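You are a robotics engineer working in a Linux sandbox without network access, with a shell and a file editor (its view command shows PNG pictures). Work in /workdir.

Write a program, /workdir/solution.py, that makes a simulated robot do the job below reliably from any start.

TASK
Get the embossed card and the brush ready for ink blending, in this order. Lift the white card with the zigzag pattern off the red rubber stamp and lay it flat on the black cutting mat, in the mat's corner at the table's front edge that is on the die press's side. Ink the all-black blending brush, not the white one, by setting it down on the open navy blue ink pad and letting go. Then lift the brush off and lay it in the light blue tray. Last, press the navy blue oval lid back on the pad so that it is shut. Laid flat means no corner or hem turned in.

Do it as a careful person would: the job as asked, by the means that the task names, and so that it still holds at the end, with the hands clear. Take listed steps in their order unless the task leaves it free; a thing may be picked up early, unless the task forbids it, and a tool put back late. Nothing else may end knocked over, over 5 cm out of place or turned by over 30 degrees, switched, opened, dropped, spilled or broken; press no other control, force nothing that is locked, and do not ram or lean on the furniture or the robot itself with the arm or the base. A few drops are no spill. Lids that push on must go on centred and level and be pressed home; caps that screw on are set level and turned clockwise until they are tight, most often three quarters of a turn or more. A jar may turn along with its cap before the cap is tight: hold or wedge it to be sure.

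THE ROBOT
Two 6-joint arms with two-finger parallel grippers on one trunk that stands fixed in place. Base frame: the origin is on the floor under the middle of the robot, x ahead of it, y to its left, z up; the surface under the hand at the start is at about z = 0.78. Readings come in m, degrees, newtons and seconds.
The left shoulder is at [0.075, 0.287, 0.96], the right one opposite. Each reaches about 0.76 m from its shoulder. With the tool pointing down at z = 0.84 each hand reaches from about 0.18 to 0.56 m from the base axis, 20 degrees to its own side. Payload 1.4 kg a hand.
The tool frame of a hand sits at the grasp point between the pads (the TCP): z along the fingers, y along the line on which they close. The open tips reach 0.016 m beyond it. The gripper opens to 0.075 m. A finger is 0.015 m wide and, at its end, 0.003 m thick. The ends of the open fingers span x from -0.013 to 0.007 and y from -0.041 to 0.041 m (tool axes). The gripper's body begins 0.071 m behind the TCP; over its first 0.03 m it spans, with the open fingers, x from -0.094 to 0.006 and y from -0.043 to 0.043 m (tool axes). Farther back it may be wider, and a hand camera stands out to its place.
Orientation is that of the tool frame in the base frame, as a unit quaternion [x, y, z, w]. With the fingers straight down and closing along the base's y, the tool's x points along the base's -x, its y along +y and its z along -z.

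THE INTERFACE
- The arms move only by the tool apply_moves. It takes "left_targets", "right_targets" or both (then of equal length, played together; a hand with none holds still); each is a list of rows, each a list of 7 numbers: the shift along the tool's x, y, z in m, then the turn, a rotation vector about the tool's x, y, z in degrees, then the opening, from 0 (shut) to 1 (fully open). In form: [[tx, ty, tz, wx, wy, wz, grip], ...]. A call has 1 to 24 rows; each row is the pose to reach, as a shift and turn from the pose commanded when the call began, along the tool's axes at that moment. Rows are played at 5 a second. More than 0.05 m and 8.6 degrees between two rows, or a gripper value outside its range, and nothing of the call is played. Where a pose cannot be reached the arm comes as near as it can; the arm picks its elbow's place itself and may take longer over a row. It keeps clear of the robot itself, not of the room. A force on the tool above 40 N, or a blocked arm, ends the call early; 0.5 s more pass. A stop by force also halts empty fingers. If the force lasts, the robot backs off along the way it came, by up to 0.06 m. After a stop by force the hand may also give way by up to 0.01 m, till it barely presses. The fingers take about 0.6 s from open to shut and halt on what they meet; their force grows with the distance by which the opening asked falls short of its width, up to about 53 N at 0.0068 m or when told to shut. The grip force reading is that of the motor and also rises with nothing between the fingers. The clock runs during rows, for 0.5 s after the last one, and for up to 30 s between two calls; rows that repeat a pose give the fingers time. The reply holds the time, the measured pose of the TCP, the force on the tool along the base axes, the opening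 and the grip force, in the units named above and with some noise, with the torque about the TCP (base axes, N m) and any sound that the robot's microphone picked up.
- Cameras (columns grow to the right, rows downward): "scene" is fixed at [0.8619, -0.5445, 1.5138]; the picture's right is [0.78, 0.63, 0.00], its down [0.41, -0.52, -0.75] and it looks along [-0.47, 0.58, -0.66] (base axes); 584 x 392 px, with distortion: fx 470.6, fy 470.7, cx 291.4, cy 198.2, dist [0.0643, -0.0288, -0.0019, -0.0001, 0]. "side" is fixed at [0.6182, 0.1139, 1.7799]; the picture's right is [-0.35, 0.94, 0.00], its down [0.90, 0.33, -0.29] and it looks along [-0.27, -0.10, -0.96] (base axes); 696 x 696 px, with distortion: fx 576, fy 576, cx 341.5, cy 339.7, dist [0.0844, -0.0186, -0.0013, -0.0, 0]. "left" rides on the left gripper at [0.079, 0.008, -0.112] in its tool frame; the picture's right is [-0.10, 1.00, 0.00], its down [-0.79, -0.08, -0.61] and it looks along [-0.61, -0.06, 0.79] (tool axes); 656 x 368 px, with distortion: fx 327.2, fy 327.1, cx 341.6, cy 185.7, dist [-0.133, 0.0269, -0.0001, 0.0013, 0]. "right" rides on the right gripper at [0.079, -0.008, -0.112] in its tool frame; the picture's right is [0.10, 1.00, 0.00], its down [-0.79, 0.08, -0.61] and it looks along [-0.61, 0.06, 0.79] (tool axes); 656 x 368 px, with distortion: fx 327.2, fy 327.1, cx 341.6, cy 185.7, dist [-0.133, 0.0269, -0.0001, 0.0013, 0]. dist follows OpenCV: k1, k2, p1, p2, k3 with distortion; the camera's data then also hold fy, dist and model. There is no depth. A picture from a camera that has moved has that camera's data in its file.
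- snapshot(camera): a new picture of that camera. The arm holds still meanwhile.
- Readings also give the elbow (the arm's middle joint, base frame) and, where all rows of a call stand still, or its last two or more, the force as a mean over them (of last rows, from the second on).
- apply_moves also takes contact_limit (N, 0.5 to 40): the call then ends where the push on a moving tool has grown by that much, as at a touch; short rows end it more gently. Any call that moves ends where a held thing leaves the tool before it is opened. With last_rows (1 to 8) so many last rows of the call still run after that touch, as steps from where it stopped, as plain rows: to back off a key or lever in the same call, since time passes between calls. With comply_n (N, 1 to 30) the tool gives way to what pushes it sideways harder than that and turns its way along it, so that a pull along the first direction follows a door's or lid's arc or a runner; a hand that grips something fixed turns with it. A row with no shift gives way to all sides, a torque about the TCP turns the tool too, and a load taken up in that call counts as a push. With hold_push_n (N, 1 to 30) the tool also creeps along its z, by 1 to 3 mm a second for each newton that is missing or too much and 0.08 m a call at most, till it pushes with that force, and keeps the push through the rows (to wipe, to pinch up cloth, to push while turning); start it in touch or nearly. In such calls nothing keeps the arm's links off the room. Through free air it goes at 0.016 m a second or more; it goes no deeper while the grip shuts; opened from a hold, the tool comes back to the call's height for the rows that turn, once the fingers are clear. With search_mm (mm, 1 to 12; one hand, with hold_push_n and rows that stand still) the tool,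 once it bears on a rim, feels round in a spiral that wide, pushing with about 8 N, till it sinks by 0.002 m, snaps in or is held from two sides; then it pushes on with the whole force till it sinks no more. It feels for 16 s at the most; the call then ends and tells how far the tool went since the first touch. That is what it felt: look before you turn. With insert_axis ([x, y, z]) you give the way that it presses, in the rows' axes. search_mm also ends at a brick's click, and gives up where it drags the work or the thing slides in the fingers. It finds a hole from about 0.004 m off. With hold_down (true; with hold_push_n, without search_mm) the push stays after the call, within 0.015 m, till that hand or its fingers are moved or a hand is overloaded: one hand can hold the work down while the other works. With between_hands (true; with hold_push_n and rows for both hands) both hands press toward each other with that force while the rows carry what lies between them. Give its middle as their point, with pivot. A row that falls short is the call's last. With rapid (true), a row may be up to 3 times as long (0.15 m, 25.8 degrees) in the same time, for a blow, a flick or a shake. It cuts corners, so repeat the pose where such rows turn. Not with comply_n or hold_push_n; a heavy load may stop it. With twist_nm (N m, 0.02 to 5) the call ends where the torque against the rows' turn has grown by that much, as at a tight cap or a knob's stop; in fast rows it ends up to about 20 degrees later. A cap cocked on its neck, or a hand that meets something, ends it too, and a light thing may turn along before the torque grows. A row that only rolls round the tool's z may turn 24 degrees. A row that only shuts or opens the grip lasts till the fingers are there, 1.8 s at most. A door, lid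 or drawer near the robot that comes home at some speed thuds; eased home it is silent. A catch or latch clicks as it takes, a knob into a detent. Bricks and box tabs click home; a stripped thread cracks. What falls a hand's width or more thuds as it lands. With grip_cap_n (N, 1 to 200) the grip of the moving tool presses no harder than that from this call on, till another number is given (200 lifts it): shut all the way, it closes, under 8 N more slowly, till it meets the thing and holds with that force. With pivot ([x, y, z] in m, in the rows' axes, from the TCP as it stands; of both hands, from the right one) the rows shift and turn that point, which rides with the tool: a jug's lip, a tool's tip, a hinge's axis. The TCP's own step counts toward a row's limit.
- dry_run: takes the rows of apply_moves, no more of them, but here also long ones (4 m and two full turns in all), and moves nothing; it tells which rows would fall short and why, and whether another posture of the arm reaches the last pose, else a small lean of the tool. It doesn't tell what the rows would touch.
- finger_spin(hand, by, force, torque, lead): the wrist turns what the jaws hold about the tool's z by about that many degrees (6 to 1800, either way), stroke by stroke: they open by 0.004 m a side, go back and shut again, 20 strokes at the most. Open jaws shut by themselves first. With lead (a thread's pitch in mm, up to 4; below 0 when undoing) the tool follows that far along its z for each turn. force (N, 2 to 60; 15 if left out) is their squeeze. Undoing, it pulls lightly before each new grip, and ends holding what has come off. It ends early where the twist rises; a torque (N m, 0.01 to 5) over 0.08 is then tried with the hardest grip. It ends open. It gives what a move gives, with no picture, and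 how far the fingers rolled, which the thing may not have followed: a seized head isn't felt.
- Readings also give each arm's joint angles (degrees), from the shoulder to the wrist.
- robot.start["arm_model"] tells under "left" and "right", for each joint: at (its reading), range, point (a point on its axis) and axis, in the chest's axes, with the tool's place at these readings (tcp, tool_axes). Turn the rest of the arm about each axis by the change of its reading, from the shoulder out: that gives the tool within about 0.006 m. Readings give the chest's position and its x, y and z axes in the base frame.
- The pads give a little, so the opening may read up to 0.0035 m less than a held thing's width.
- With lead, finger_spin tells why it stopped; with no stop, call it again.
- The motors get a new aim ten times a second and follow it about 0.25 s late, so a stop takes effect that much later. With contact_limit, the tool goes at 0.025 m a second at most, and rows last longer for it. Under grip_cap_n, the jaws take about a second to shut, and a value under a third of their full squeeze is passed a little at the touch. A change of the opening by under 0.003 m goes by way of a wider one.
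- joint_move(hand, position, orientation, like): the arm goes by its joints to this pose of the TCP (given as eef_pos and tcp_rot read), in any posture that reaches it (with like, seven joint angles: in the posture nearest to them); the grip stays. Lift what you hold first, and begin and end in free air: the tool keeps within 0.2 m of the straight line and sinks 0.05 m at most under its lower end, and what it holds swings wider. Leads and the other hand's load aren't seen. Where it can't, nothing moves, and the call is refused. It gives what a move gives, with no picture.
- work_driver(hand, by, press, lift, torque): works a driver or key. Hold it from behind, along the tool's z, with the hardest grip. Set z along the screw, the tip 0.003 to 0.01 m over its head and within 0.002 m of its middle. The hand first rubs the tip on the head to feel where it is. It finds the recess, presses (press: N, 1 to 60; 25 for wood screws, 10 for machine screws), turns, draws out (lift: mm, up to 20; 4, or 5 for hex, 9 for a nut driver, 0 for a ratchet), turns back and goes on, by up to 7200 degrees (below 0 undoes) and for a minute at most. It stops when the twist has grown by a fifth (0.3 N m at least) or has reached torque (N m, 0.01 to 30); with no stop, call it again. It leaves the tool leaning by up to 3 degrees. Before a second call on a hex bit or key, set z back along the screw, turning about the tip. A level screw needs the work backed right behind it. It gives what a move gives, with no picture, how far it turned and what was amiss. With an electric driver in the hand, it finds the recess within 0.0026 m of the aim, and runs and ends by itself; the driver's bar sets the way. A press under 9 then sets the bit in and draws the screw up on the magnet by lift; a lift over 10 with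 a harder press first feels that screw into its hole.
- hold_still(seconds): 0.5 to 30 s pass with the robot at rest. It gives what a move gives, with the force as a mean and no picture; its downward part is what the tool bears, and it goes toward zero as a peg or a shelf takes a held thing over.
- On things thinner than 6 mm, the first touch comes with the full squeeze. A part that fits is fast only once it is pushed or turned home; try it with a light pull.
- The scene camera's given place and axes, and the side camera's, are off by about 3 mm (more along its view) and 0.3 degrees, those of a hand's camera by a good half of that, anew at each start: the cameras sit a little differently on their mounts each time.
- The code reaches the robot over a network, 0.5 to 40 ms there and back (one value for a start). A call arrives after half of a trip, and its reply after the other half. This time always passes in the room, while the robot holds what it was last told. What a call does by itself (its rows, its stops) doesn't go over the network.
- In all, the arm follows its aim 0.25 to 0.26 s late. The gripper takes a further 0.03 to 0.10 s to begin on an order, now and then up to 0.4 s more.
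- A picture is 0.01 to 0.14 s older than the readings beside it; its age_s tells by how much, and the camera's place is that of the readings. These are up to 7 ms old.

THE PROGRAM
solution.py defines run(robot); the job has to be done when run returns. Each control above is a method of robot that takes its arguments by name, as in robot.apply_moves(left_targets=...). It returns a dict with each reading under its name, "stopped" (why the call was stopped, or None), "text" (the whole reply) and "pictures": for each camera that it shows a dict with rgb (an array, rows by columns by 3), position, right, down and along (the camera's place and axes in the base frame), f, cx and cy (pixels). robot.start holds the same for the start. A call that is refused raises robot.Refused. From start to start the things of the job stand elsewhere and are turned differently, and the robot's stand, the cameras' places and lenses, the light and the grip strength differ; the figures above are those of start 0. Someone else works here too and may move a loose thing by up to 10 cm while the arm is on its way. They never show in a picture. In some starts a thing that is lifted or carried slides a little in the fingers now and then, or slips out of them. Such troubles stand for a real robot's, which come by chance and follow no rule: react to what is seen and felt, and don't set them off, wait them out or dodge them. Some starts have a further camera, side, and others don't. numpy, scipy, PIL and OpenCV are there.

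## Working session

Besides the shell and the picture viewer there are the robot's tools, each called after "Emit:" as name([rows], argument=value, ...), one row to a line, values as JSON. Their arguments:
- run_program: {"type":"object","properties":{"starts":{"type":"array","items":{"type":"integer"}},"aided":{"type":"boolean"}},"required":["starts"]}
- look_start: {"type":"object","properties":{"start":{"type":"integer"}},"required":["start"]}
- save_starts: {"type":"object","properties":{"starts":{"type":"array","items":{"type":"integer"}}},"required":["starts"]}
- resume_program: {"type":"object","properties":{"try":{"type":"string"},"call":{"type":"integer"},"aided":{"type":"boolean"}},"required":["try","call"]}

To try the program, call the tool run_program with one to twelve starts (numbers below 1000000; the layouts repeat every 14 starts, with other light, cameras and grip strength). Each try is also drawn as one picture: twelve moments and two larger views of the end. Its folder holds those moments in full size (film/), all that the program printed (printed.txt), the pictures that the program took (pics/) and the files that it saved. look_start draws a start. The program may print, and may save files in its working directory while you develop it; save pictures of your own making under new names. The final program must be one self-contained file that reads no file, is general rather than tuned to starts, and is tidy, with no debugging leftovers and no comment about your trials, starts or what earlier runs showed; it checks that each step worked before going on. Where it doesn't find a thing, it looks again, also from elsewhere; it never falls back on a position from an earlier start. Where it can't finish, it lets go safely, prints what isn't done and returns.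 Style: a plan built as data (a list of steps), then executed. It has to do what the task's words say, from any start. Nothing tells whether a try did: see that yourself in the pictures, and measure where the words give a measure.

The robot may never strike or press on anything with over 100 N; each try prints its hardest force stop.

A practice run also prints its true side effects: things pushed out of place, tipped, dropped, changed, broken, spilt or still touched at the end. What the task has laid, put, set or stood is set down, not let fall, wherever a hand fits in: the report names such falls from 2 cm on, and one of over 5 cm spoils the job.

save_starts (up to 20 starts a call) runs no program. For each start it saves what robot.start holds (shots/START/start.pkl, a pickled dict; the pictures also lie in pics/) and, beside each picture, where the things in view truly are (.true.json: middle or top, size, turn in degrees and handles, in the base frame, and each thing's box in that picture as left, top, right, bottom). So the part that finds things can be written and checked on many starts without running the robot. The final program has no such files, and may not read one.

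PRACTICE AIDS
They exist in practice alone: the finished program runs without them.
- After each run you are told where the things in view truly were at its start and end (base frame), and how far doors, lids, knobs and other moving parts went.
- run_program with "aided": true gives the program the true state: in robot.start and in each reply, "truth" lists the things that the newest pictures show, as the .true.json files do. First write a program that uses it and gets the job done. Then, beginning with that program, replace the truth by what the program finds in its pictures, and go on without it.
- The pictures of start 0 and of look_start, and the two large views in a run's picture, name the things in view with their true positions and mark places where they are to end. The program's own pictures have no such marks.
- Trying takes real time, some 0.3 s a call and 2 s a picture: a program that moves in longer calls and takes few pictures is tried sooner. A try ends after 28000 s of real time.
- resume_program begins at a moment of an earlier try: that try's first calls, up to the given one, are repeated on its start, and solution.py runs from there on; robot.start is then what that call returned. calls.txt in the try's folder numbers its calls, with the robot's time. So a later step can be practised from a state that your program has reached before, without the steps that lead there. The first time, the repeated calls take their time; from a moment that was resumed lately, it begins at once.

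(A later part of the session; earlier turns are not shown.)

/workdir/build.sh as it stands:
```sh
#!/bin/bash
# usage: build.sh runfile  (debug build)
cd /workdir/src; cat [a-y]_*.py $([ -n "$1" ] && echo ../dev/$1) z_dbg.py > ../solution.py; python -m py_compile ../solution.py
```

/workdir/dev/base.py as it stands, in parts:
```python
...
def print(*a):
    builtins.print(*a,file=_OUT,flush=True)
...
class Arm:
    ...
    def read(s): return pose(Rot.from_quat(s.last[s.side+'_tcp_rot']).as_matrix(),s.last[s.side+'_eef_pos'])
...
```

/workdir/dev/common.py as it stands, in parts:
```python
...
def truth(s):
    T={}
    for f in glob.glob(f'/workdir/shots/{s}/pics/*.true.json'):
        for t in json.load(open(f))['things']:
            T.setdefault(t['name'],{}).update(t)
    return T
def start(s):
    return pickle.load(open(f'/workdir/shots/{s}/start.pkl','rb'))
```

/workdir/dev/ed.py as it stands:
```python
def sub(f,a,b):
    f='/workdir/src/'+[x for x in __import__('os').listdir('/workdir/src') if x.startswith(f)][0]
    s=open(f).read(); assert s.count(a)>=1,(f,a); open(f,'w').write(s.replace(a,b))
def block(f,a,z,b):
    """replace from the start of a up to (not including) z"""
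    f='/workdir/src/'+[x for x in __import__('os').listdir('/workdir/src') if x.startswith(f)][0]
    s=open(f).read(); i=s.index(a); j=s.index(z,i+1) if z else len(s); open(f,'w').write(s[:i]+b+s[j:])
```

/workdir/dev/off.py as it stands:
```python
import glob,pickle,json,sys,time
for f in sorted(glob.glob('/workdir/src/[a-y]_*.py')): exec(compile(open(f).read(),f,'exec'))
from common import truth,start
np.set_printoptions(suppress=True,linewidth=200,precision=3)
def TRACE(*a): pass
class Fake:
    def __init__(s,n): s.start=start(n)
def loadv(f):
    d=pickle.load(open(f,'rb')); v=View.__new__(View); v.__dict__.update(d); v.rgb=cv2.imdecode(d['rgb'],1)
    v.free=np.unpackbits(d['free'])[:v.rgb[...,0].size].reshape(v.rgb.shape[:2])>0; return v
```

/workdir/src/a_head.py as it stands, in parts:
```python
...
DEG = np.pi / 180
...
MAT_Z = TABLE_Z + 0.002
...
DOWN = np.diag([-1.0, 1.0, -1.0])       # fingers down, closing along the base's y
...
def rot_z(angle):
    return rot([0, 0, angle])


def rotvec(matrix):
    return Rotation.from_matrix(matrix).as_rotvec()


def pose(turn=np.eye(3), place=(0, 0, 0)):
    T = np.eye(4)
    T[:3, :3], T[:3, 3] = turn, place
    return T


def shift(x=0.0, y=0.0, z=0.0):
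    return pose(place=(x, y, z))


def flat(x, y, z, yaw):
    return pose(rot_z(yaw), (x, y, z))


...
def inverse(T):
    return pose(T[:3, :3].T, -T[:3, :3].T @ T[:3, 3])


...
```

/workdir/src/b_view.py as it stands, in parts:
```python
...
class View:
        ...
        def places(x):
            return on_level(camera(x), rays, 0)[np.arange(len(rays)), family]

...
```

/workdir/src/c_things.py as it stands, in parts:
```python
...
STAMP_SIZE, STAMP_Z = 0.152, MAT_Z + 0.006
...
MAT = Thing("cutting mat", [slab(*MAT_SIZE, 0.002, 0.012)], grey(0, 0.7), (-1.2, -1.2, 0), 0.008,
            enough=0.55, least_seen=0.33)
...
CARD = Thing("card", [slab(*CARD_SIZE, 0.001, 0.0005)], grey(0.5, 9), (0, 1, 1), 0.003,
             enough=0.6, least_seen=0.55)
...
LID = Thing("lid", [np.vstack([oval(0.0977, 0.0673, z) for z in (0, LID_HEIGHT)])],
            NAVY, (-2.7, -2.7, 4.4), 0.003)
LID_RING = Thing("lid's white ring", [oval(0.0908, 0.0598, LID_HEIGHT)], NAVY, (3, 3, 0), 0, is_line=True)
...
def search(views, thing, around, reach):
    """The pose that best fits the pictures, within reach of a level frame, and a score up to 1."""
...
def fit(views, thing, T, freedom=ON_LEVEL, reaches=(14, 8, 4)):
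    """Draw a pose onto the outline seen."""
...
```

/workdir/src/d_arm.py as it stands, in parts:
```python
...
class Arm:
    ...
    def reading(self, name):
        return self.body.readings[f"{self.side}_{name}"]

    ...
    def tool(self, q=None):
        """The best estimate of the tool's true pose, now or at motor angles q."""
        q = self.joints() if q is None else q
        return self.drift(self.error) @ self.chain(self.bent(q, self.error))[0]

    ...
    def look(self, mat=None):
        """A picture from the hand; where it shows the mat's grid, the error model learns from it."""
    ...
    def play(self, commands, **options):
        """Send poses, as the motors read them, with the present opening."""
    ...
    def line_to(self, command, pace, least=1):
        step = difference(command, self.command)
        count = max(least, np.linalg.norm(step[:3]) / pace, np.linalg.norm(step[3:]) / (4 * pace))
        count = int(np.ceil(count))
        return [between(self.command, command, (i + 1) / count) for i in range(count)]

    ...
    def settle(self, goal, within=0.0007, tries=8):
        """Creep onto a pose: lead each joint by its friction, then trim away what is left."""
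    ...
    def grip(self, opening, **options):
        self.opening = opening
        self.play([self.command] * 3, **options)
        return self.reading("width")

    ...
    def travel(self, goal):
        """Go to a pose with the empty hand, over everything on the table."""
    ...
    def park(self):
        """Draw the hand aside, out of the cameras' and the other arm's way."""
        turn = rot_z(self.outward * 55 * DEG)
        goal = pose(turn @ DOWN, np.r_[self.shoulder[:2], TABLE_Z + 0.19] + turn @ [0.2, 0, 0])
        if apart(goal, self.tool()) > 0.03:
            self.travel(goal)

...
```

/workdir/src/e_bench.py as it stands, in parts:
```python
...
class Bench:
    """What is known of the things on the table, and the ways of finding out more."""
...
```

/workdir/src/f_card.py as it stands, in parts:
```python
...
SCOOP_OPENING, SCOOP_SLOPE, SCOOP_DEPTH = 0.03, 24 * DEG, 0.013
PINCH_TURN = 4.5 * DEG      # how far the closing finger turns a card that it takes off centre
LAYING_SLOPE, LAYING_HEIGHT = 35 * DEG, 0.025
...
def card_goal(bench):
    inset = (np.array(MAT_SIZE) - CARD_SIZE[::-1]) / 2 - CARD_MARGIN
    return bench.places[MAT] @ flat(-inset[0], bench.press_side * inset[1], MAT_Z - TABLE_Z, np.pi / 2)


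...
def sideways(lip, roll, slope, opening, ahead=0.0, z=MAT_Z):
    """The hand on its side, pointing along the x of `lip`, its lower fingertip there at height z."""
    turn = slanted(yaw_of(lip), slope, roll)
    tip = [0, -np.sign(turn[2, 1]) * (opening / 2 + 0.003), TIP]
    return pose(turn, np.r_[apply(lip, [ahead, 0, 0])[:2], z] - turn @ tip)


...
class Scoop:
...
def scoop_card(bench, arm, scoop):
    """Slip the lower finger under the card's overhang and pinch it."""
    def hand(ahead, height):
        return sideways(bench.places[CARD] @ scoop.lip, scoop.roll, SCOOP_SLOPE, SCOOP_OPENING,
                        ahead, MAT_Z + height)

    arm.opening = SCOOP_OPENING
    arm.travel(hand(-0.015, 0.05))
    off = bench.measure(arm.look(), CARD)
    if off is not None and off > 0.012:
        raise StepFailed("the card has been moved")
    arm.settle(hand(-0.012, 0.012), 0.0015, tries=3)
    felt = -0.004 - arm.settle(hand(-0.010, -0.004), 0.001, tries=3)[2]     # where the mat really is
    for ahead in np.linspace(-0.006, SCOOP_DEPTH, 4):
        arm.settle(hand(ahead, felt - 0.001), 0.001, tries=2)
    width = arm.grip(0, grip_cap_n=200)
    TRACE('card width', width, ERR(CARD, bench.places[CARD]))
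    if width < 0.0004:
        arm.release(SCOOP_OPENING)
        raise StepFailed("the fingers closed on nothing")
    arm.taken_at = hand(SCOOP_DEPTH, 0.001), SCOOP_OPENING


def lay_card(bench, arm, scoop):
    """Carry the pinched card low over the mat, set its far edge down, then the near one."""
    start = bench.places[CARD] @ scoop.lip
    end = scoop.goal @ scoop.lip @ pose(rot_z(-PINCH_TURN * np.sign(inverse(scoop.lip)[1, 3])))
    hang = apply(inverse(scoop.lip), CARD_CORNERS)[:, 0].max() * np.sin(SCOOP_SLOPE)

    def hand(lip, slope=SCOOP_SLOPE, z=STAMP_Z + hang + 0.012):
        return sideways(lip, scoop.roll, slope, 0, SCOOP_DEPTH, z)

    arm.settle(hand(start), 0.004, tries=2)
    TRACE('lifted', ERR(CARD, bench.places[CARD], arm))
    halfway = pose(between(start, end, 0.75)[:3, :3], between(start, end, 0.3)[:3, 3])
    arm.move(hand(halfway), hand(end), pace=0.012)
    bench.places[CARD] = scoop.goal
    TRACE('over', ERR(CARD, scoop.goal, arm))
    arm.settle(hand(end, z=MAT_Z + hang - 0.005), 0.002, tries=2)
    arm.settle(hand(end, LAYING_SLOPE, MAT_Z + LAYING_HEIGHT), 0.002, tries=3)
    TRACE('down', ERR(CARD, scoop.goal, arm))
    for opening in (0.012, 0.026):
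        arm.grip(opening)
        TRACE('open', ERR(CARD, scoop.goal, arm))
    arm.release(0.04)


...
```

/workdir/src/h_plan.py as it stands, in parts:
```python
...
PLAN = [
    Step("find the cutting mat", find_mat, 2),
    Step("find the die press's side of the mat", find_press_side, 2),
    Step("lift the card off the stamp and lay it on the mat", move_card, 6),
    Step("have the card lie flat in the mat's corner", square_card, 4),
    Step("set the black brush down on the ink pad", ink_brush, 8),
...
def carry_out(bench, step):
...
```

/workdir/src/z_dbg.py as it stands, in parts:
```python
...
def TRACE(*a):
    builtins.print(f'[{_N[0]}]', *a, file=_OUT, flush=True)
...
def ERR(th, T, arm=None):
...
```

Emit:
resume_program(try="017_start33", call=224, aided=true)

```text
start 33: the program ran to its end; ended at 337 s after 50 calls; force stops 0; side effects: none; picture: runs/019_start33/film.png
truly, at the start (base frame, m): zigzag card middle [0.742, 0.069, 0.789], its own corners [[0.654, 0.069, 0.789], [0.72, -0.016, 0.788], [0.831, 0.07, 0.789], [0.764, 0.155, 0.789]], 100% lying open; near left corner of the cutting mat top [0.555, 0.105, 0.782], turned -90.0 degrees; blending brush middle [0.317, 0.049, 0.792], turned -33.0 degrees; ink pad middle [0.384, -0.169, 0.787], turned -117.0 degrees; powder tray top [0.294, -0.399, 0.783], turned -52.0 degrees; ink pad lid middle [0.26, -0.1, 0.786], turned -90.0 degrees; heat tool switch middle [0.517, -0.178, 0.838], slid to 0.0 (shut 0.0, open 0.01); powder tray middle [0.294, -0.399, 0.791], turned -52.0 degrees; heat tool middle [0.546, -0.122, 0.808], turned 62.0 degrees; heat tool stand middle [0.543, -0.129, 0.793], turned to -0.0 degrees (shut 0.0, open 80.0); clear press plate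 middle [0.485, 0.318, 0.781], turned -88.0 degrees; opal powder jar middle [0.675, -0.218, 0.799], turned -152.0 degrees
truly, at the end (base frame, m): zigzag card middle [0.558, 0.107, 0.783], its own corners [[0.503, 0.038, 0.785], [0.611, 0.037, 0.785], [0.612, 0.177, 0.783], [0.504, 0.178, 0.783]], 100% lying open; near left corner of the cutting mat top [0.556, 0.105, 0.782], turned -90.0 degrees; blending brush middle [0.296, -0.4, 0.796], turned 154.0 degrees; ink pad middle [0.382, -0.169, 0.787], turned -118.0 degrees; powder tray top [0.294, -0.399, 0.783], turned -52.0 degrees; ink pad lid middle [0.382, -0.169, 0.794], turned -118.0 degrees; heat tool switch middle [0.517, -0.178, 0.838], slid to 0.0 (shut 0.0, open 0.01); heat tool stand middle [0.543, -0.129, 0.793], turned to -0.0 degrees (shut 0.0, open 80.0); heat tool middle [0.547, -0.122, 0.808], turned 62.0 degrees; powder tray middle [0.294, -0.399, 0.791], turned -52.0 degrees; opal powder jar middle [0.676, -0.218, 0.799], turned -152.0 degrees; graph paper middle [0.702, -0.128, 0.783], its own corners [[0.63, 0.024, 0.783], [0.574, -0.237, 0.783], [0.774, -0.28, 0.783], [0.831, -0.019, 0.783]], 100% lying open; cutting mat middle [0.706, -0.103, 0.781], turned -90.0 degrees; heatproof tile middle [0.508, -0.505, 0.783], turned -90.0 degrees; clear press plate middle [0.485, 0.318, 0.781], turned -88.0 degrees; card offcut middle [0.54, 0.448, 0.78], its own corners [[0.491, 0.448, 0.78], [0.497, 0.425, 0.78], [0.589, 0.448, 0.78], [0.583, 0.471, 0.78]], 100% lying open
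truly, parts that move: heat tool switch slides from 0 (shut) to 10 (open) mm: 0 at the start, 0 to 0 on the way, 0 at the end; heat tool stand turns from 0 (shut) to 80 (open) degrees: -0 at the start, -0 to -0 on the way, -0 at the end; die press crank turns from 0 (shut) to 1432 (open) degrees: 0 at the start, 0 to 0 on the way, 0 at the end; press bed slides from 0 (shut) to 270 (open) mm: 0 at the start, 0 to 0 on the way, 0 at the end
```

```bash
cd /workdir; grep -v "settle\|look " runs/019_start33/out.txt | sed -E 's/ +/ /g' | cut -c1-170 | tail -n +2; head -4 runs/019_start33/calls.txt
```

```text
[3] grasp right 0.3 6.0 [ 0. 0. -1.] -1.0
[5] fit lid 0.89 1.0 at [ 0.388 -0.174 0.788] 63 ERR [ 5. -4.4 0.1] 0.6 tilt 0/0
[9] fit lid 0.91 1.0 at [ 0.388 -0.174 0.788] 62 ERR [ 5.3 -3.5 -0.4] 0.4 tilt 0/0
[16] width 0.0673
[19] UP at [ 0.388 -0.174 0.788] 62 ERR [ 7.3 -5.5 -25.4] 0.4 tilt 0/0 at [ 0.389 -0.173 0.78 ] 63 ERR [ 8. -5. -26.] 1.0 tilt 0/0
[21] UP at [ 0.388 -0.174 0.788] 62 ERR [ 7.3 -5.5 -25.4] 0.4 tilt 0/0 at [ 0.389 -0.173 0.78 ] 63 ERR [ 8. -5. -26.] 1.0 tilt 0/0
[30] fit lid 0.95 1.0 at [ 0.387 -0.173 0.788] 62 ERR [ 5.1 -5.4 -0.1] 0.4 tilt 0/0
[35] press 0.012 [0.1, 1.2, 4.1] [-0.0002 0.0008 -0.0014]
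[36] press 0.017 [0.3, 1.5, 6.6] [-0.0002 0.0009 -0.0017]
[37] press 0.022 [0.1, -0.1, 9.2] [-0.0001 0.0009 -0.0019]
[38] press 0.027 [1.3, 0.2, 12.2] [ 0.0001 0.0011 -0.0023]
[39] press 0.032 [0.4, 0.7, 14.7] [ 0.0001 0.0011 -0.0025]
[40] press 0.037 [0.0, 0.7, 17.2] [ 0.0002 0.001 -0.0027]
[41] press 0.042 [-0.3, 0.8, 19.9] [-0.0001 0.0011 -0.0029]
[42] press 0.047 [-1.5, -0.1, 22.9] [ 0. 0.0011 -0.0032]
[43] press 0.052 [0.3, 1.1, 24.9] [ 0. 0.0011 -0.0034]
[44] press 0.057 [-0.4, 0.9, 26.7] [ 0.0003 0.0013 -0.0034]
[45] press 0.062 [-3.6, -0.1, 30.3] [ 0.0003 0.0013 -0.0038]
[46] press 0.067 [-2.8, -1.2, 31.2] [-0.0004 0.0008 -0.0061]
[47] press 0.072 [-2.8, -0.1, 33.5] [-0.0009 0.0006 -0.0075]
[48] press 0.077 [-3.7, -0.6, 35.5] [-0.0015 0.0004 -0.0083]
[50] pressed at [ 0.387 -0.173 0.788] 62 ERR [ 5.1 -4.4 -0.1] 0.4 tilt 0/0 at [ 0.389 -0.173 0.78 ] 63 ERR [ 7. -4. 0.] 1.0 tilt 0/0
1 4.6 s apply_moves
2 8.1 s apply_moves
3 8.1 s snapshot
4 8.1 s snapshot
```

```bash
cd /workdir; for d in runs/01[67]*; do sed -n '/STEP press/,$p' $d/out.txt | grep -A8 "set at" | grep -E "set at|fit lid" | sed -E 's/fit lid [0-9.]+ [0-9.]+/fit/; s/ +/ /g; s/[][]/ /g' | awk '{printf "%s %.4f %s  ", $2, $6-$11/1000+0.006, $14}'; echo $d; done | cut -c1-120; cat > dev/x_lid.py <<'E'
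def run(robot):
    import pickle
    s0 = pickle.load(open('/workdir/shots/33/start.pkl', 'rb'))
    robot.start = {**s0, **robot.start, 'arm_model': s0['arm_model'], 'pictures': s0['pictures']}
    bench = Bench(robot); arm = bench.body.arms[1]
    d = pickle.load(open('/workdir/runs/017_start33/v202_right.pkl', 'rb')); arm.error, arm.mount = d['error'], d['mount']
    L = flat(0.389, -0.173, 0.788, 63 * DEG); P = flat(0.389, -0.173, 0.78, 63 * DEG); arm.opening = 0
    def show(tag):
        v = arm.look(); T = fit([v], LID, L, np.array([.006,.006,.004,.04,.04,.1]), (24, 12, 6, 4)).pose; T = fit([v], LID_RING, T, np.array([.006,.006,.004,.04,.04,.1]), (7, 4)).pose
        TRACE(tag, arm.reading('contact_force'), arm.tool()[2, 3].round(4), T[:3, 3].round(4), SPY.truth['ink pad lid']['centre'], SPY.truth['ink pad lid']['tilt'], SPY.truth['ink pad']['centre'])
    show('held'); c = arm.command
    for depth in np.arange(0.004, 0.045, 0.004):
        arm.play(arm.line_to(shift(z=-depth) @ c, 0.003)); show(f'push {depth:.3f}')
    arm.play(arm.line_to(c, 0.005)); show('back')
    arm.grip(0.075); show('open')


E
./build.sh x_lid.py
```

```text
set 0.7951 0/0  fit 0.7942 0/0  runs/016_start0
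set 0.7943 0/1  fit 0.7940 0/0  runs/016_start2
set 0.7937 0/1  fit 0.7941 0/0  runs/016_start4
set 0.7953 0/0  fit 0.7941 0/0  runs/016_start5
set 0.7944 0/0  fit 0.7939 0/0  runs/016_start6
set 0.7941 0/1  fit 0.7936 0/0  runs/016_start7
set 0.7965 0/1  fit 0.7944 0/0  fit 0.7945 0/0  runs/016_start8
set 0.7949 0/0  fit 0.7937 0/2  set 0.7927 0/1  fit 0.7935 0/0  runs/016_start9
set 0.7943 0/0  fit 0.7944 0/0  runs/017_start11
set 0.7958 0/1  fit 0.7942 0/0  runs/017_start12
set 0.7942 0/0  fit 0.7945 0/0  runs/017_start13
set 0.7937 0/0  fit 0.7944 0/0  fit 0.7944 0/0  runs/017_start15
set 0.7958 0/0  fit 0.7944 0/0  runs/017_start17
set 0.7937 0/0  fit 0.7937 0/0  runs/017_start19
set 0.7941 0/1  fit 0.7943 0/0  runs/017_start24
set 0.7930 0/0  fit 0.7941 0/0  runs/017_start25
set 0.7950 0/1  fit 0.7937 0/0  runs/017_start27
set 0.7940 0/0  fit 0.7938 0/0  runs/017_start33
```

Emit:
resume_program(try="017_start33", call=201, aided=true)

```text
start 33: the program ran to its end; ended at 264 s after 27 calls; force stops 0; side effects: none; picture: runs/020_start33/film.png
truly, at the start (base frame, m): zigzag card middle [0.742, 0.069, 0.789], its own corners [[0.654, 0.069, 0.789], [0.72, -0.016, 0.788], [0.831, 0.07, 0.789], [0.764, 0.155, 0.789]], 100% lying open; near left corner of the cutting mat top [0.555, 0.105, 0.782], turned -90.0 degrees; blending brush middle [0.317, 0.049, 0.792], turned -33.0 degrees; ink pad middle [0.384, -0.169, 0.787], turned -117.0 degrees; powder tray top [0.294, -0.399, 0.783], turned -52.0 degrees; ink pad lid middle [0.26, -0.1, 0.786], turned -90.0 degrees; heat tool switch middle [0.517, -0.178, 0.838], slid to 0.0 (shut 0.0, open 0.01); powder tray middle [0.294, -0.399, 0.791], turned -52.0 degrees; heat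 tool middle [0.546, -0.122, 0.808], turned 62.0 degrees; heat tool stand middle [0.543, -0.129, 0.793], turned to -0.0 degrees (shut 0.0, open 80.0); clear press plate middle [0.485, 0.318, 0.781], turned -88.0 degrees; opal powder jar middle [0.675, -0.218, 0.799], turned -152.0 degrees
truly, at the end (base frame, m): zigzag card middle [0.558, 0.107, 0.783], its own corners [[0.503, 0.038, 0.785], [0.611, 0.037, 0.785], [0.612, 0.177, 0.783], [0.504, 0.178, 0.783]], 100% lying open; near left corner of the cutting mat top [0.556, 0.105, 0.782], turned -90.0 degrees; blending brush middle [0.296, -0.4, 0.796], turned 154.0 degrees; ink pad middle [0.384, -0.17, 0.787], turned -117.0 degrees; powder tray top [0.294, -0.399, 0.783], turned -52.0 degrees; ink pad lid middle [0.384, -0.17, 0.792], turned -118.0 degrees; heat tool switch middle [0.517, -0.178, 0.838], slid to 0.0 (shut 0.0, open 0.01); heat tool stand middle [0.543, -0.129, 0.793], turned to -0.0 degrees (shut 0.0, open 80.0); heat tool middle [0.547, -0.122, 0.808], turned 62.0 degrees; powder tray middle [0.294, -0.399, 0.791], turned -52.0 degrees; opal powder jar middle [0.676, -0.218, 0.799], turned -152.0 degrees; graph paper middle [0.702, -0.128, 0.783], its own corners [[0.63, 0.024, 0.783], [0.574, -0.237, 0.783], [0.774, -0.28, 0.783], [0.831, -0.019, 0.783]], 100% lying open; cutting mat middle [0.706, -0.103, 0.781], turned -90.0 degrees; heatproof tile middle [0.508, -0.505, 0.783], turned -90.0 degrees; clear press plate middle [0.485, 0.318, 0.781], turned -88.0 degrees; card offcut middle [0.54, 0.448, 0.78], its own corners [[0.491, 0.448, 0.78], [0.497, 0.425, 0.78], [0.589, 0.448, 0.78], [0.583, 0.471, 0.78]], 100% lying open
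truly, parts that move: heat tool switch slides from 0 (shut) to 10 (open) mm: 0 at the start, 0 to 0 on the way, 0 at the end; heat tool stand turns from 0 (shut) to 80 (open) degrees: -0 at the start, -0 to -0 on the way, -0 at the end; die press crank turns from 0 (shut) to 1432 (open) degrees: 0 at the start, 0 to 0 on the way, 0 at the end; press bed slides from 0 (shut) to 270 (open) mm: 0 at the start, 0 to 0 on the way, 0 at the end
```

```bash
cd /workdir; d=$(ls -d runs/* | tail -1); echo $d; grep -v "settle\|look " $d/out.txt | sed -E 's/ +/ /g' | cut -c1-170
```

```text
runs/020_start33
[1] held [0.6, 0.0, 2.0] 0.8069 [ 0.3892 -0.1735 0.7878] [0.383, -0.17, 0.794] 0 [0.383, -0.17, 0.787]
[3] push 0.004 [-0.3, 0.2, 2.8] 0.8066 [ 0.3894 -0.1735 0.7875] [0.383, -0.17, 0.793] 0 [0.383, -0.17, 0.787]
[5] push 0.008 [0.1, 0.7, 5.8] 0.8064 [ 0.3893 -0.1734 0.7873] [0.383, -0.17, 0.793] 0 [0.383, -0.17, 0.787]
[7] push 0.012 [0.1, 0.9, 8.0] 0.8061 [ 0.3895 -0.1734 0.787 ] [0.383, -0.17, 0.793] 0 [0.383, -0.17, 0.787]
[9] push 0.016 [-0.6, -0.2, 10.5] 0.8058 [ 0.3895 -0.1734 0.7867] [0.383, -0.17, 0.793] 0 [0.383, -0.17, 0.787]
[11] push 0.020 [-0.4, -0.6, 10.3] 0.8056 [ 0.3897 -0.1735 0.7865] [0.383, -0.17, 0.793] 0 [0.383, -0.17, 0.787]
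[12] REPLY 255.6 ['heard: snap']
[13] push 0.024 [-0.2, 1.3, 13.1] 0.8048 [ 0.3894 -0.1734 0.7857] [0.383, -0.17, 0.792] 0 [0.383, -0.17, 0.787]
[15] push 0.028 [-0.8, 0.8, 16.5] 0.8046 [ 0.3896 -0.1737 0.7855] [0.383, -0.17, 0.792] 0 [0.383, -0.17, 0.787]
[17] push 0.032 [1.2, 1.1, 18.6] 0.8044 [ 0.3896 -0.1736 0.7853] [0.383, -0.17, 0.792] 0 [0.383, -0.17, 0.787]
[19] push 0.036 [-0.2, 1.5, 19.0] 0.804 [ 0.3894 -0.1736 0.785 ] [0.383, -0.17, 0.792] 0 [0.383, -0.17, 0.787]
[21] push 0.040 [-0.6, 0.8, 21.0] 0.8038 [ 0.3896 -0.1738 0.7848] [0.383, -0.17, 0.792] 0 [0.383, -0.17, 0.787]
[23] push 0.044 [-1.8, 0.3, 22.2] 0.8033 [ 0.39 -0.1743 0.7846] [0.383, -0.17, 0.792] 0 [0.383, -0.17, 0.787]
[25] back [-1.3, 0.8, 0.4] 0.8055 [ 0.3898 -0.1749 0.7868] [0.384, -0.17, 0.792] 0 [0.384, -0.17, 0.787]
[27] open [0.8, 1.1, 0.5] 0.8053 [ 0.3899 -0.1749 0.7866] [0.384, -0.17, 0.792] 0 [0.384, -0.17, 0.787]
```

```bash
cd /workdir; cat > dev/moves.py <<'E'
import sys,glob,pickle,numpy as np
for d in sorted(glob.glob(f'/workdir/runs/{sys.argv[1]}*')):
    last={};out=[]
    for f in sorted(glob.glob(d+'/v*.pkl')):
        p=pickle.load(open(f,'rb'));n=f.split('/')[-1][1:4]
        for k in sys.argv[2].split(','):
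            for name,t in p['truth'].items():
                if name.endswith(k):
                    c=np.array(t.get('centre',t.get('top')))
                    if name in last and np.linalg.norm(c-last[name][1])>0.008: out.append(f"{k} {last[name][0]}-{n} {((c-last[name][1])*1000).round().astype(int)}")
                    if name not in last or np.linalg.norm(c-last[name][1])>0.008: last[name]=(n,c)
    print(d.split('/')[-1],'; '.join(out))
E
python dev/moves.py 017_start25 card; for s in 12 27 33; do grep -B6 "not under" runs/017_start$s/out.txt | grep "fit" | sed -E 's/at \[[^]]*\] -?[0-9]+ ERR/E/g; s/ +/ /g'; done; grep -E "card beyond" runs/017_start25/out.txt; awk -F'[][]' '$2>=100 && $2<=142' runs/017_start15/out.txt | grep -v "look " | sed -E 's/at \[[^]]*\] -?[0-9]+ ERR/E/g; s/ +/ /g' | cut -c1-130
```

```text
017_start25 card 004-039 [-46  11   0]; card 039-059 [ 1  1 29]; card 059-062 [-137   28   -4]; card 062-066 [  2   0 -21]; card 066-076 [ 0 -7 -9]; card 076-089 [-1 -8  0]; card 089-112 [ 0 -8  0]; card 112-237 [-30  21  -1]; card 237-252 [17 -1  0]
[87] fit black brush 0.92 0.98 E [-9.8 4.1 -1.2] 0.4 tilt 0/0
[93] fit black brush 0.13 0.78 E [ 60.7 -29.3 0.2] -10.3 tilt 0/0
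[93] fit black brush 0.96 0.28 E [-11. 3.2 -0.7] 0.1 tilt 0/0
[98] fit black brush 0.96 1.0 E [-2.2 2.8 0. ] -0.0 tilt 0/0
[103] fit black brush 0.0 0.94 E [-41.2 -40.2 0. ] 14.0 tilt 0/0
[103] fit black brush 0.95 0.46 E [-1.8 3.1 0.7] -1.8 tilt 0/0
[96] fit black brush 0.97 1.0 E [ 2.1 -2.6 1.9] 0.3 tilt 0/0
[102] fit black brush 0.1 0.92 E [-71.4 25.3 0. ] 2.1 tilt 0/0
[102] fit black brush 0.95 0.29 E [ 2.9 -1.8 0.8] 0.3 tilt 0/0
[76] card beyond 0.008391096940175834
[224] card beyond 0.02993710746125436
[237] card beyond 0.04241738465915421
[252] card beyond 0.015191776763862179
[264] card beyond 0.004222698670853897
[101] settle 0 [0.2489 0.1293 0.8257] [-0.4 1.3 1. ] [0. 0. 0.] [-0.4, -1.1, 1.4]
[102] fit black brush 0.97 0.93 E [-3.6 4.3 0. ] -0.4 tilt 0/0
[106] settle 3 [0.2493 0.1287 0.819 ] [ 0.8 0.3 -0.5] [2. 1.3 4.2] [-2.3, -6.8, 0.5]
[107] REPLY 131.3 ["right hand out of reach, approached as far as the arm can: row 3 (row 3: the arm would meet the robot's body; 
[108] REPLY 132.2 ["right hand out of reach, approached as far as the arm can: row 2 (row 2: the arm would meet the robot's body; 
[108] settle 1 [0.2493 0.1287 0.812 ] [ 0.1 -1.1 -4.5] [ 0.2 -1.5 -9.1] [1.0, 0.5, 1.4]
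[110] REPLY 133.9 ["right hand out of reach, approached as far as the arm can: row 1 (row 1: the arm would meet the robot's body; 
[112] settle 3 [0.2493 0.1287 0.806 ] [ 0.7 0.6 -7.1] [ 1. -1.4 -10.4] [0.3, 1.4, 0.8]
[113] width 0.0057
[114] settle 0 [0.2493 0.1287 0.818 ] [ 0.3 -0.4 -14.8] [ 0.5 -0.4 -10.4] [2.9, 6.8, -1.6]
[116] settle 1 [0.2493 0.1287 0.842 ] [-0.2 -1.8 -9.4] [ 0.2 -1.1 -10.4] [1.0, 4.3, 0.2]
[119] in hand 0.95 E [-2.5 4. 2.2] 0.1 tilt 2/0 change [-0.1 -0.4 2.8 0.1 -1.8 -0.3]
[119] fit ink pad 0.95 0.8 E [-2.6 4. -0.9] -0.3 tilt 0/0
[125] settle 3 [ 0.3956 -0.0083 0.8295] [ 1.2 -0.9 -8.1] [ 1.7 -4.1 -10. ] [0.7, 1.5, 1.7]
[126] in hand 0.87 E [-3. 3.7 0.4] -0.3 tilt 8/10 change [ 0.2 0. 1.8 0. -0. -0. ]
[126] fit ink pad 0.93 0.44 E [-2.3 2.3 -0.1] -0.4 tilt 0/0
[134] settle 7 [ 0.3956 -0.0077 0.8252] [-0.3 -1.6 -5.6] [ 4.3 -4.6 -10. ] [-1.3, -2.3, 0.4]
[136] settle 1 [ 0.3956 -0.0077 0.8202] [ -0.7 -2.5 -12.4] [ -0. -2.4 -10. ] [0.0, -0.6, -0.1]
[137] set E [ -3.7 1.3 -12. ] 0.7 tilt 9/10 E [-2.6 4. -0.9] -0.3 tilt 0/0
[139] settle 0 [ 0.3962 -0.0031 0.8445] [ -1.2 -1.8 -22.7] [ -0.2 -1.8 -10.1] [-5.6, -6.7, -0.2]
[140] REPLY 167.7 ['right hand out of reach, approached as far as the arm can: row 3 (row 3: joint 4 at its end (1 is at the shoul
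[142] fit black brush 0.78 1.0 E [-1.3 5.3 -0.8] 0.0 tilt 8/9
[142] fit ink pad 0.92 0.59 E [-1.2 3.9 -0.3] -1.4 tilt 0/0
[142] heel [-0.0028 0.0013 0.0144]
[142] STEP lay the brush in the tray 169.6
[142] grasp right 0.0 6.0 [ 0. 0. -1.] 1.0
```

```bash
cd /workdir/dev; python vs.py 017_start25 2 600 076 224 237 264; python - <<'E'
import glob,pickle,numpy as np
calls={l.split()[0]:l.split()[1] for l in open('/workdir/runs/017_start25/calls.txt')}
last=None
for f in sorted(glob.glob('/workdir/runs/017_start25/v*.pkl')):
    n=f.split('/')[-1][1:4]
    if int(n)<66: continue
    t=pickle.load(open(f,'rb'))['truth']['zigzag card']; c=np.array(t['own_corners'])
    if last is None or not np.allclose(c,last):
        e=c[3]-c[0]; print(n,calls[str(int(n))],t['centre'],round(np.degrees(np.arctan2(e[1],e[0]))),c[:,2])
    last=c
p=pickle.load(open('/workdir/runs/017_start15/v102_right.pkl','rb')); print(p['tool'].round(3))
E
for d in ../runs/01[467]*; do echo -n "$(basename $d) "; grep "card beyond" $d/out.txt | awk '{printf "%.1f ", $4*1000}'; echo; done | tr '\n' ';'
```

```text
066 83.1 [0.562, 0.109, 0.793] 91 [0.805 0.783 0.785 0.811]
068 84.5 [0.564, 0.107, 0.791] 92 [0.802 0.783 0.783 0.798]
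070 86.3 [0.562, 0.107, 0.788] 92 [0.796 0.783 0.783 0.791]
076 94.0 [0.562, 0.102, 0.784] 92 [0.786 0.786 0.783 0.783]
080 101.5 [0.561, 0.098, 0.783] 91 [0.783 0.783 0.783 0.783]
082 102.2 [0.561, 0.097, 0.783] 91 [0.784 0.784 0.783 0.783]
084 102.5 [0.561, 0.097, 0.783] 91 [0.783 0.783 0.783 0.783]
086 103.0 [0.561, 0.097, 0.784] 91 [0.786 0.786 0.783 0.783]
089 109.8 [0.561, 0.094, 0.784] 91 [0.786 0.786 0.783 0.783]
091 113.3 [0.561, 0.092, 0.784] 91 [0.786 0.786 0.783 0.783]
095 117.1 [0.561, 0.091, 0.783] 91 [0.784 0.784 0.783 0.783]
108 134.1 [0.561, 0.087, 0.784] 91 [0.786 0.786 0.783 0.783]
112 138.6 [0.561, 0.086, 0.784] 91 [0.786 0.786 0.783 0.783]
115 140.6 [0.561, 0.085, 0.783] 91 [0.783 0.784 0.783 0.783]
121 148.1 [0.561, 0.085, 0.784] 91 [0.785 0.785 0.783 0.783]
125 159.0 [0.561, 0.084, 0.784] 92 [0.785 0.784 0.783 0.783]
127 162.2 [0.561, 0.084, 0.784] 92 [0.784 0.784 0.783 0.783]
131 168.6 [0.561, 0.084, 0.784] 92 [0.785 0.785 0.783 0.783]
133 170.7 [0.561, 0.084, 0.783] 92 [0.783 0.783 0.783 0.783]
135 173.9 [0.561, 0.084, 0.783] 92 [0.784 0.784 0.783 0.783]
137 177.7 [0.561, 0.085, 0.783] 93 [0.783 0.783 0.783 0.783]
142 182.3 [0.561, 0.085, 0.784] 93 [0.785 0.786 0.783 0.783]
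151 197.2 [0.561, 0.085, 0.784] 94 [0.785 0.785 0.783 0.783]
155 201.3 [0.561, 0.084, 0.783] 94 [0.784 0.784 0.783 0.783]
159 204.3 [0.561, 0.084, 0.783] 94 [0.783 0.783 0.783 0.783]
165 211.5 [0.561, 0.084, 0.783] 94 [0.784 0.784 0.783 0.783]
167 215.5 [0.561, 0.084, 0.783] 94 [0.783 0.783 0.783 0.783]
169 217.5 [0.561, 0.084, 0.784] 94 [0.785 0.785 0.783 0.783]
173 221.2 [0.561, 0.084, 0.783] 95 [0.783 0.783 0.783 0.783]
185 234.6 [0.561, 0.084, 0.784] 95 [0.786 0.786 0.783 0.783]
189 238.6 [0.561, 0.083, 0.784] 95 [0.784 0.784 0.783 0.783]
199 247.2 [0.561, 0.083, 0.784] 95 [0.786 0.785 0.783 0.783]
205 254.0 [0.561, 0.083, 0.783] 95 [0.784 0.784 0.783 0.783]
219 274.5 [0.561, 0.083, 0.783] 95 [0.783 0.783 0.783 0.783]
224 288.3 [0.561, 0.083, 0.784] 95 [0.786 0.786 0.783 0.783]
237 308.5 [0.531, 0.107, 0.783] 73 [0.784 0.785 0.783 0.783]
252 332.2 [0.548, 0.106, 0.783] 83 [0.784 0.785 0.783 0.783]
264 351.1 [0.554, 0.107, 0.783] 88 [0.784 0.784 0.783 0.783]
[[ 0.728 -0.685  0.001  0.249]
 [-0.685 -0.728 -0.003  0.128]
 [ 0.003  0.002 -1.     0.825]
 [ 0.     0.     0.     1.   ]]
014_start0 7.0 ;014_start10 10.8 ;014_start2 6.7 ;014_start3 9.2 ;014_start4 5.4 ;014_start8 10.1 ;016_start0 4.7 4.7 ;016_start2 10.9 10.8 ;016_start4 7.2 7.1 ;016_start5 45.6 8.1 8.2 ;016_start6 8.7 8.6 ;016_start7 8.1 8.1 ;016_start8 8.5 8.5 ;016_start9 11.1 7.6 7.7 ;017_start11 5.3 9.1 ;017_start12 8.5 8.3 ;017_start13 2.2 2.3 ;017_start15 2.5 2.5 ;017_start17 4.4 4.6 ;017_start19 3.3 3.5 ;017_start24 5.5 6.0 ;017_start25 8.4 29.9 42.4 15.2 4.2 ;017_start27 5.5 5.9 ;017_start33 2.4 2.6 ;
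```

View /workdir/dev/t.png

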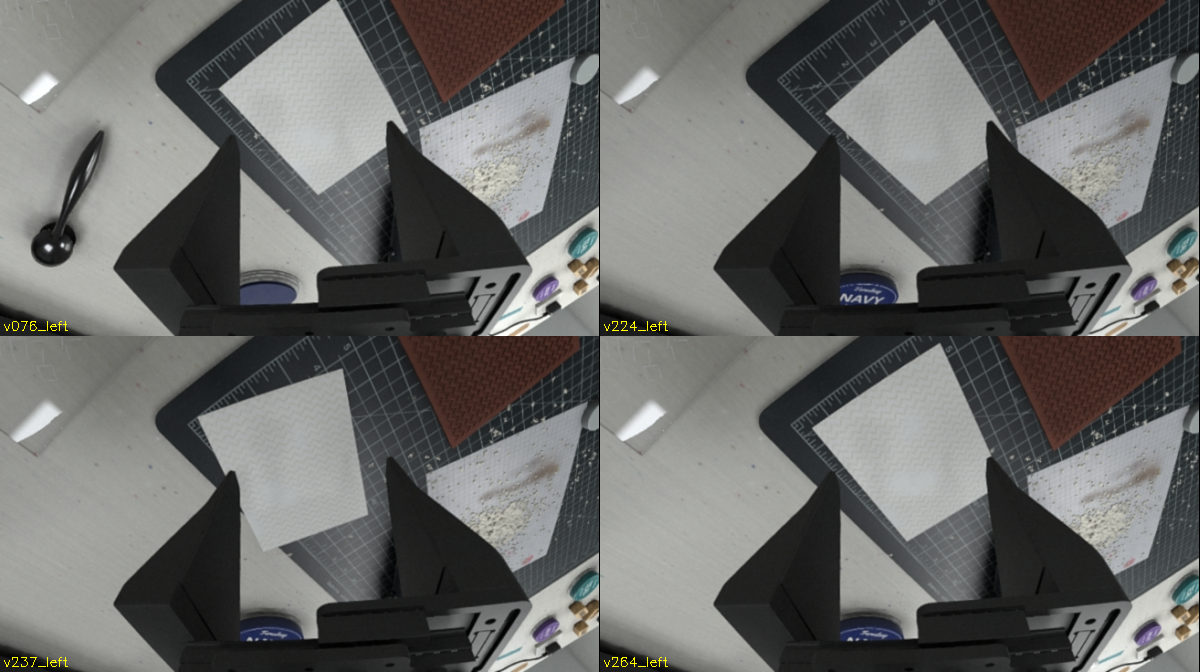

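```bash
cd /workdir/dev; cat > flut.py <<'E'
import glob,pickle,numpy as np,sys,re
for d in sorted(glob.glob(f'/workdir/runs/{sys.argv[1]}*')):
    m=re.search(r'\[(\d+)\] card beyond',open(d+'/out.txt').read())
    if not m: continue
    z=[];z0=[];c=[]
    for f in sorted(glob.glob(d+'/v*.pkl')):
        n=int(f.split('/')[-1][1:4]); t=pickle.load(open(f,'rb'))['truth']['zigzag card']
        (z if n>=int(m.group(1)) else z0).append(np.array(t['own_corners'])[:,2])
        if n>=int(m.group(1)): c.append(t['centre'])
    print(d.split('/')[-1],''.join(str(min(9,int(round((a.max()-0.783)*1000)))) for a in z), 'on stamp', ''.join(str(min(9,int(round((a.max()-0.789)*1000)))) for a in z0[:12]), ((np.array(c[-1])-c[0])*1000).round()[:2])
E
python flut.py '01[467]'; awk -F'[][]' '$2>=224 && $2<=252' ../runs/017_start25/out.txt | grep  "settle" | sed -E 's/ +/ /g' | cut -c1-130
```

```text
014_start0 0000000000000000000000000000000000000000000000000000000000000000 on stamp 000000000000 [0. 0.]
014_start10 000000000000000000000000000000000000 on stamp 000000000000 [0. 0.]
014_start2 00000000000000000000000000000 on stamp 000000000000 [0. 0.]
014_start3 111111111111111111111111111111111111111 on stamp 000000000000 [0. 0.]
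014_start4 0000000000000000000000000000000000000000000000000 on stamp 000000000000 [0. 0.]
014_start8 00000000000000000000000000000000000000000000000000000000000000000000000000000000000000 on stamp 000000000000 [0. 0.]
016_start0 111111111111111111111111111111111111111 on stamp 000000000000 [0. 0.]
016_start2 00000000000000000000000000000000000000 on stamp 000000000000 [0. 0.]
016_start4 000000000000000000000000000000000000000 on stamp 000000000000 [0. 0.]
016_start5 6000000000000000000000000000000000000000 on stamp 000000000000 [-36. -42.]
016_start6 00000000000000000000000000000000000000 on stamp 000000000000 [0. 0.]
016_start7 00000000000000000000000000000000000000 on stamp 000000000000 [0. 0.]
016_start8 0000000000000000000000000000000000 on stamp 000000000000 [0. 0.]
016_start9 00000000000000000000000000000000000000000000000 on stamp 000000000000 [ 1. -2.]
017_start11 3001111332222222222222222222222222222 on stamp 000000000000 [ 2. -4.]
017_start12 00000000000000000000000000000000000000000 on stamp 000000000000 [0. 0.]
017_start13 1111111111111111111111111111111111111 on stamp 000000000000 [0. 0.]
017_start15 1111111111111111111111111111111111111 on stamp 000000000000 [0. 0.]
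017_start17 1111111111111111111111111111111111111 on stamp 000000000000 [0. 0.]
017_start19 0000000000000000000000000000000000000 on stamp 000000000000 [0. 0.]
017_start24 11111111111111111111111111111111 on stamp 000000000000 [0. 0.]
017_start25 3001100333313312211201032101020313103221 on stamp 000000000000 [-8.  5.]
017_start27 0000000000000000000000000000000000000000 on stamp 000000000000 [0. 0.]
017_start33 222222222222222222222222222222222222222222 on stamp 000000000000 [0. 0.]
[227] settle 0 [0.5605 0.085 0.8096] [ 0.6 -0.9 0. ] [0. 0. 0.] [0.1, -0.3, 1.3]
[230] settle 2 [0.5605 0.085 0.7976] [-1.2 0.2 -4.8] [ -2.2 0.1 -11.8] [1.5, -1.1, 7.2]
[231] settle 0 [0.5588 0.0936 0.7971] [-3.3 6.2 -7.3] [-2.2 4. -7.3] [6.9, -4.0, -0.7]
[232] settle 0 [0.557 0.1022 0.7975] [-4.9 7.9 -6.6] [-3.2 5.2 -6.6] [4.6, -2.7, 0.5]
[233] settle 0 [0.5553 0.1109 0.798 ] [-5.5 6.5 -6.2] [-3.6 4.2 -6.2] [8.9, -3.9, 0.4]
[242] settle 2 [0.5333 0.1073 0.8097] [ 1.2 -1.5 2.5] [ 0.2 -2.3 5.4] [-3.2, 1.2, 0.0]
[245] settle 2 [0.5333 0.1073 0.7977] [-1.6 -0.2 -4.8] [ -3.1 -0.5 -11.2] [4.8, -1.0, 7.2]
[246] settle 0 [0.5413 0.1079 0.7973] [ 0.7 1.8 -6. ] [ 0.5 1.2 -6. ] [-3.7, 1.5, 1.6]
[247] settle 0 [0.5493 0.1086 0.7978] [ 1.1 2.2 -4.9] [ 0.7 1.5 -4.9] [-13.4, 4.1, 2.0]
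[248] settle 0 [0.5574 0.1092 0.7983] [ 0.8 1.7 -4.7] [ 0.5 1.1 -4.7] [-8.8, 2.7, 0.8]
```

```bash
cd /workdir/dev; python - <<'E'
from ed import *
sub('f','''    width = arm.grip(0, grip_cap_n=200)
''','''    arm.grip(LOOSE_OPENING, grip_cap_n=200)
    arm.settle(sideways(bench.places[CARD] @ scoop.lip, scoop.roll, SCOOP_SLOPE, LOOSE_OPENING,
                        SCOOP_DEPTH + 0.009, STAMP_Z + 0.027), tries=1)
    TRACE('loose', ERR(CARD, bench.places[CARD], arm))
    width = arm.grip(0)
''')
sub('f','''PINCH_TURN = 4.5''','''LOOSE_OPENING = 0.005       # lets the card tilt between the fingers, so that it is not creased
PINCH_TURN = 4.5''')
sub('f','''    arm.settle(hand(end, LAYING_SLOPE, MAT_Z + LAYING_HEIGHT), 0.002, tries=3)
''','''    arm.grip(LOOSE_OPENING)
    arm.settle(hand(end, LAYING_SLOPE, MAT_Z + LAYING_HEIGHT), 0.002, tries=3)
''')
sub('f',"TRACE('card width', width, ERR(CARD, bench.places[CARD]))","TRACE('card width', width, ERR(CARD, bench.places[CARD], arm))")
E
cat > x_probe.py <<'E'
def run(robot):
    import pickle
    bench = Bench(robot)
    for step in PLAN[:4]: carry_out(bench, step)
    for _ in range(4):
        robot.hold_still(seconds=1.3); TRACE('rest', ERR(CARD, card_goal(bench), bench.body.arms[0]))
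    if abs(bench.places[MAT][1, 3] + 0.05) > 0.02: return
    LOG = []
    for arm in bench.body.arms: arm.park()
    for arm in bench.body.arms:
        arm.travel(pose(DOWN, (0.33, 0.1 * arm.outward, 0.9)))
        for y in (-0.13, 0.1, 0.3):
            for yaw in range(-165, 180, 30):
                for z in (0.80, 0.84):
                    Ts = [pose(rot_z(yaw * DEG * k / 3) @ DOWN, (0.33, y * arm.outward, z)) for k in (1, 2)]
                    Ts += [pose(rot_z(yaw * DEG) @ DOWN, (x, y * arm.outward, z)) for x in np.arange(0.33, 0.115, -0.01)]
                    rows = [[*S[:3, 3].tolist(), *(rotvec(S[:3, :3]) / DEG).tolist(), 1.0] for S in (inverse(arm.command) @ T for T in Ts)]
                    try: r = robot._r.dry_run(**{arm.side + '_targets': rows})['text']
                    except Exception as e: r = 'REF ' + str(e)
                    LOG.append((arm.side, y, yaw, z, Ts, r))
        arm.park()
    pickle.dump(LOG, open('log.pkl', 'wb'))


E
cd ..; ./build.sh x_probe.py
```

```text
(no output)
```

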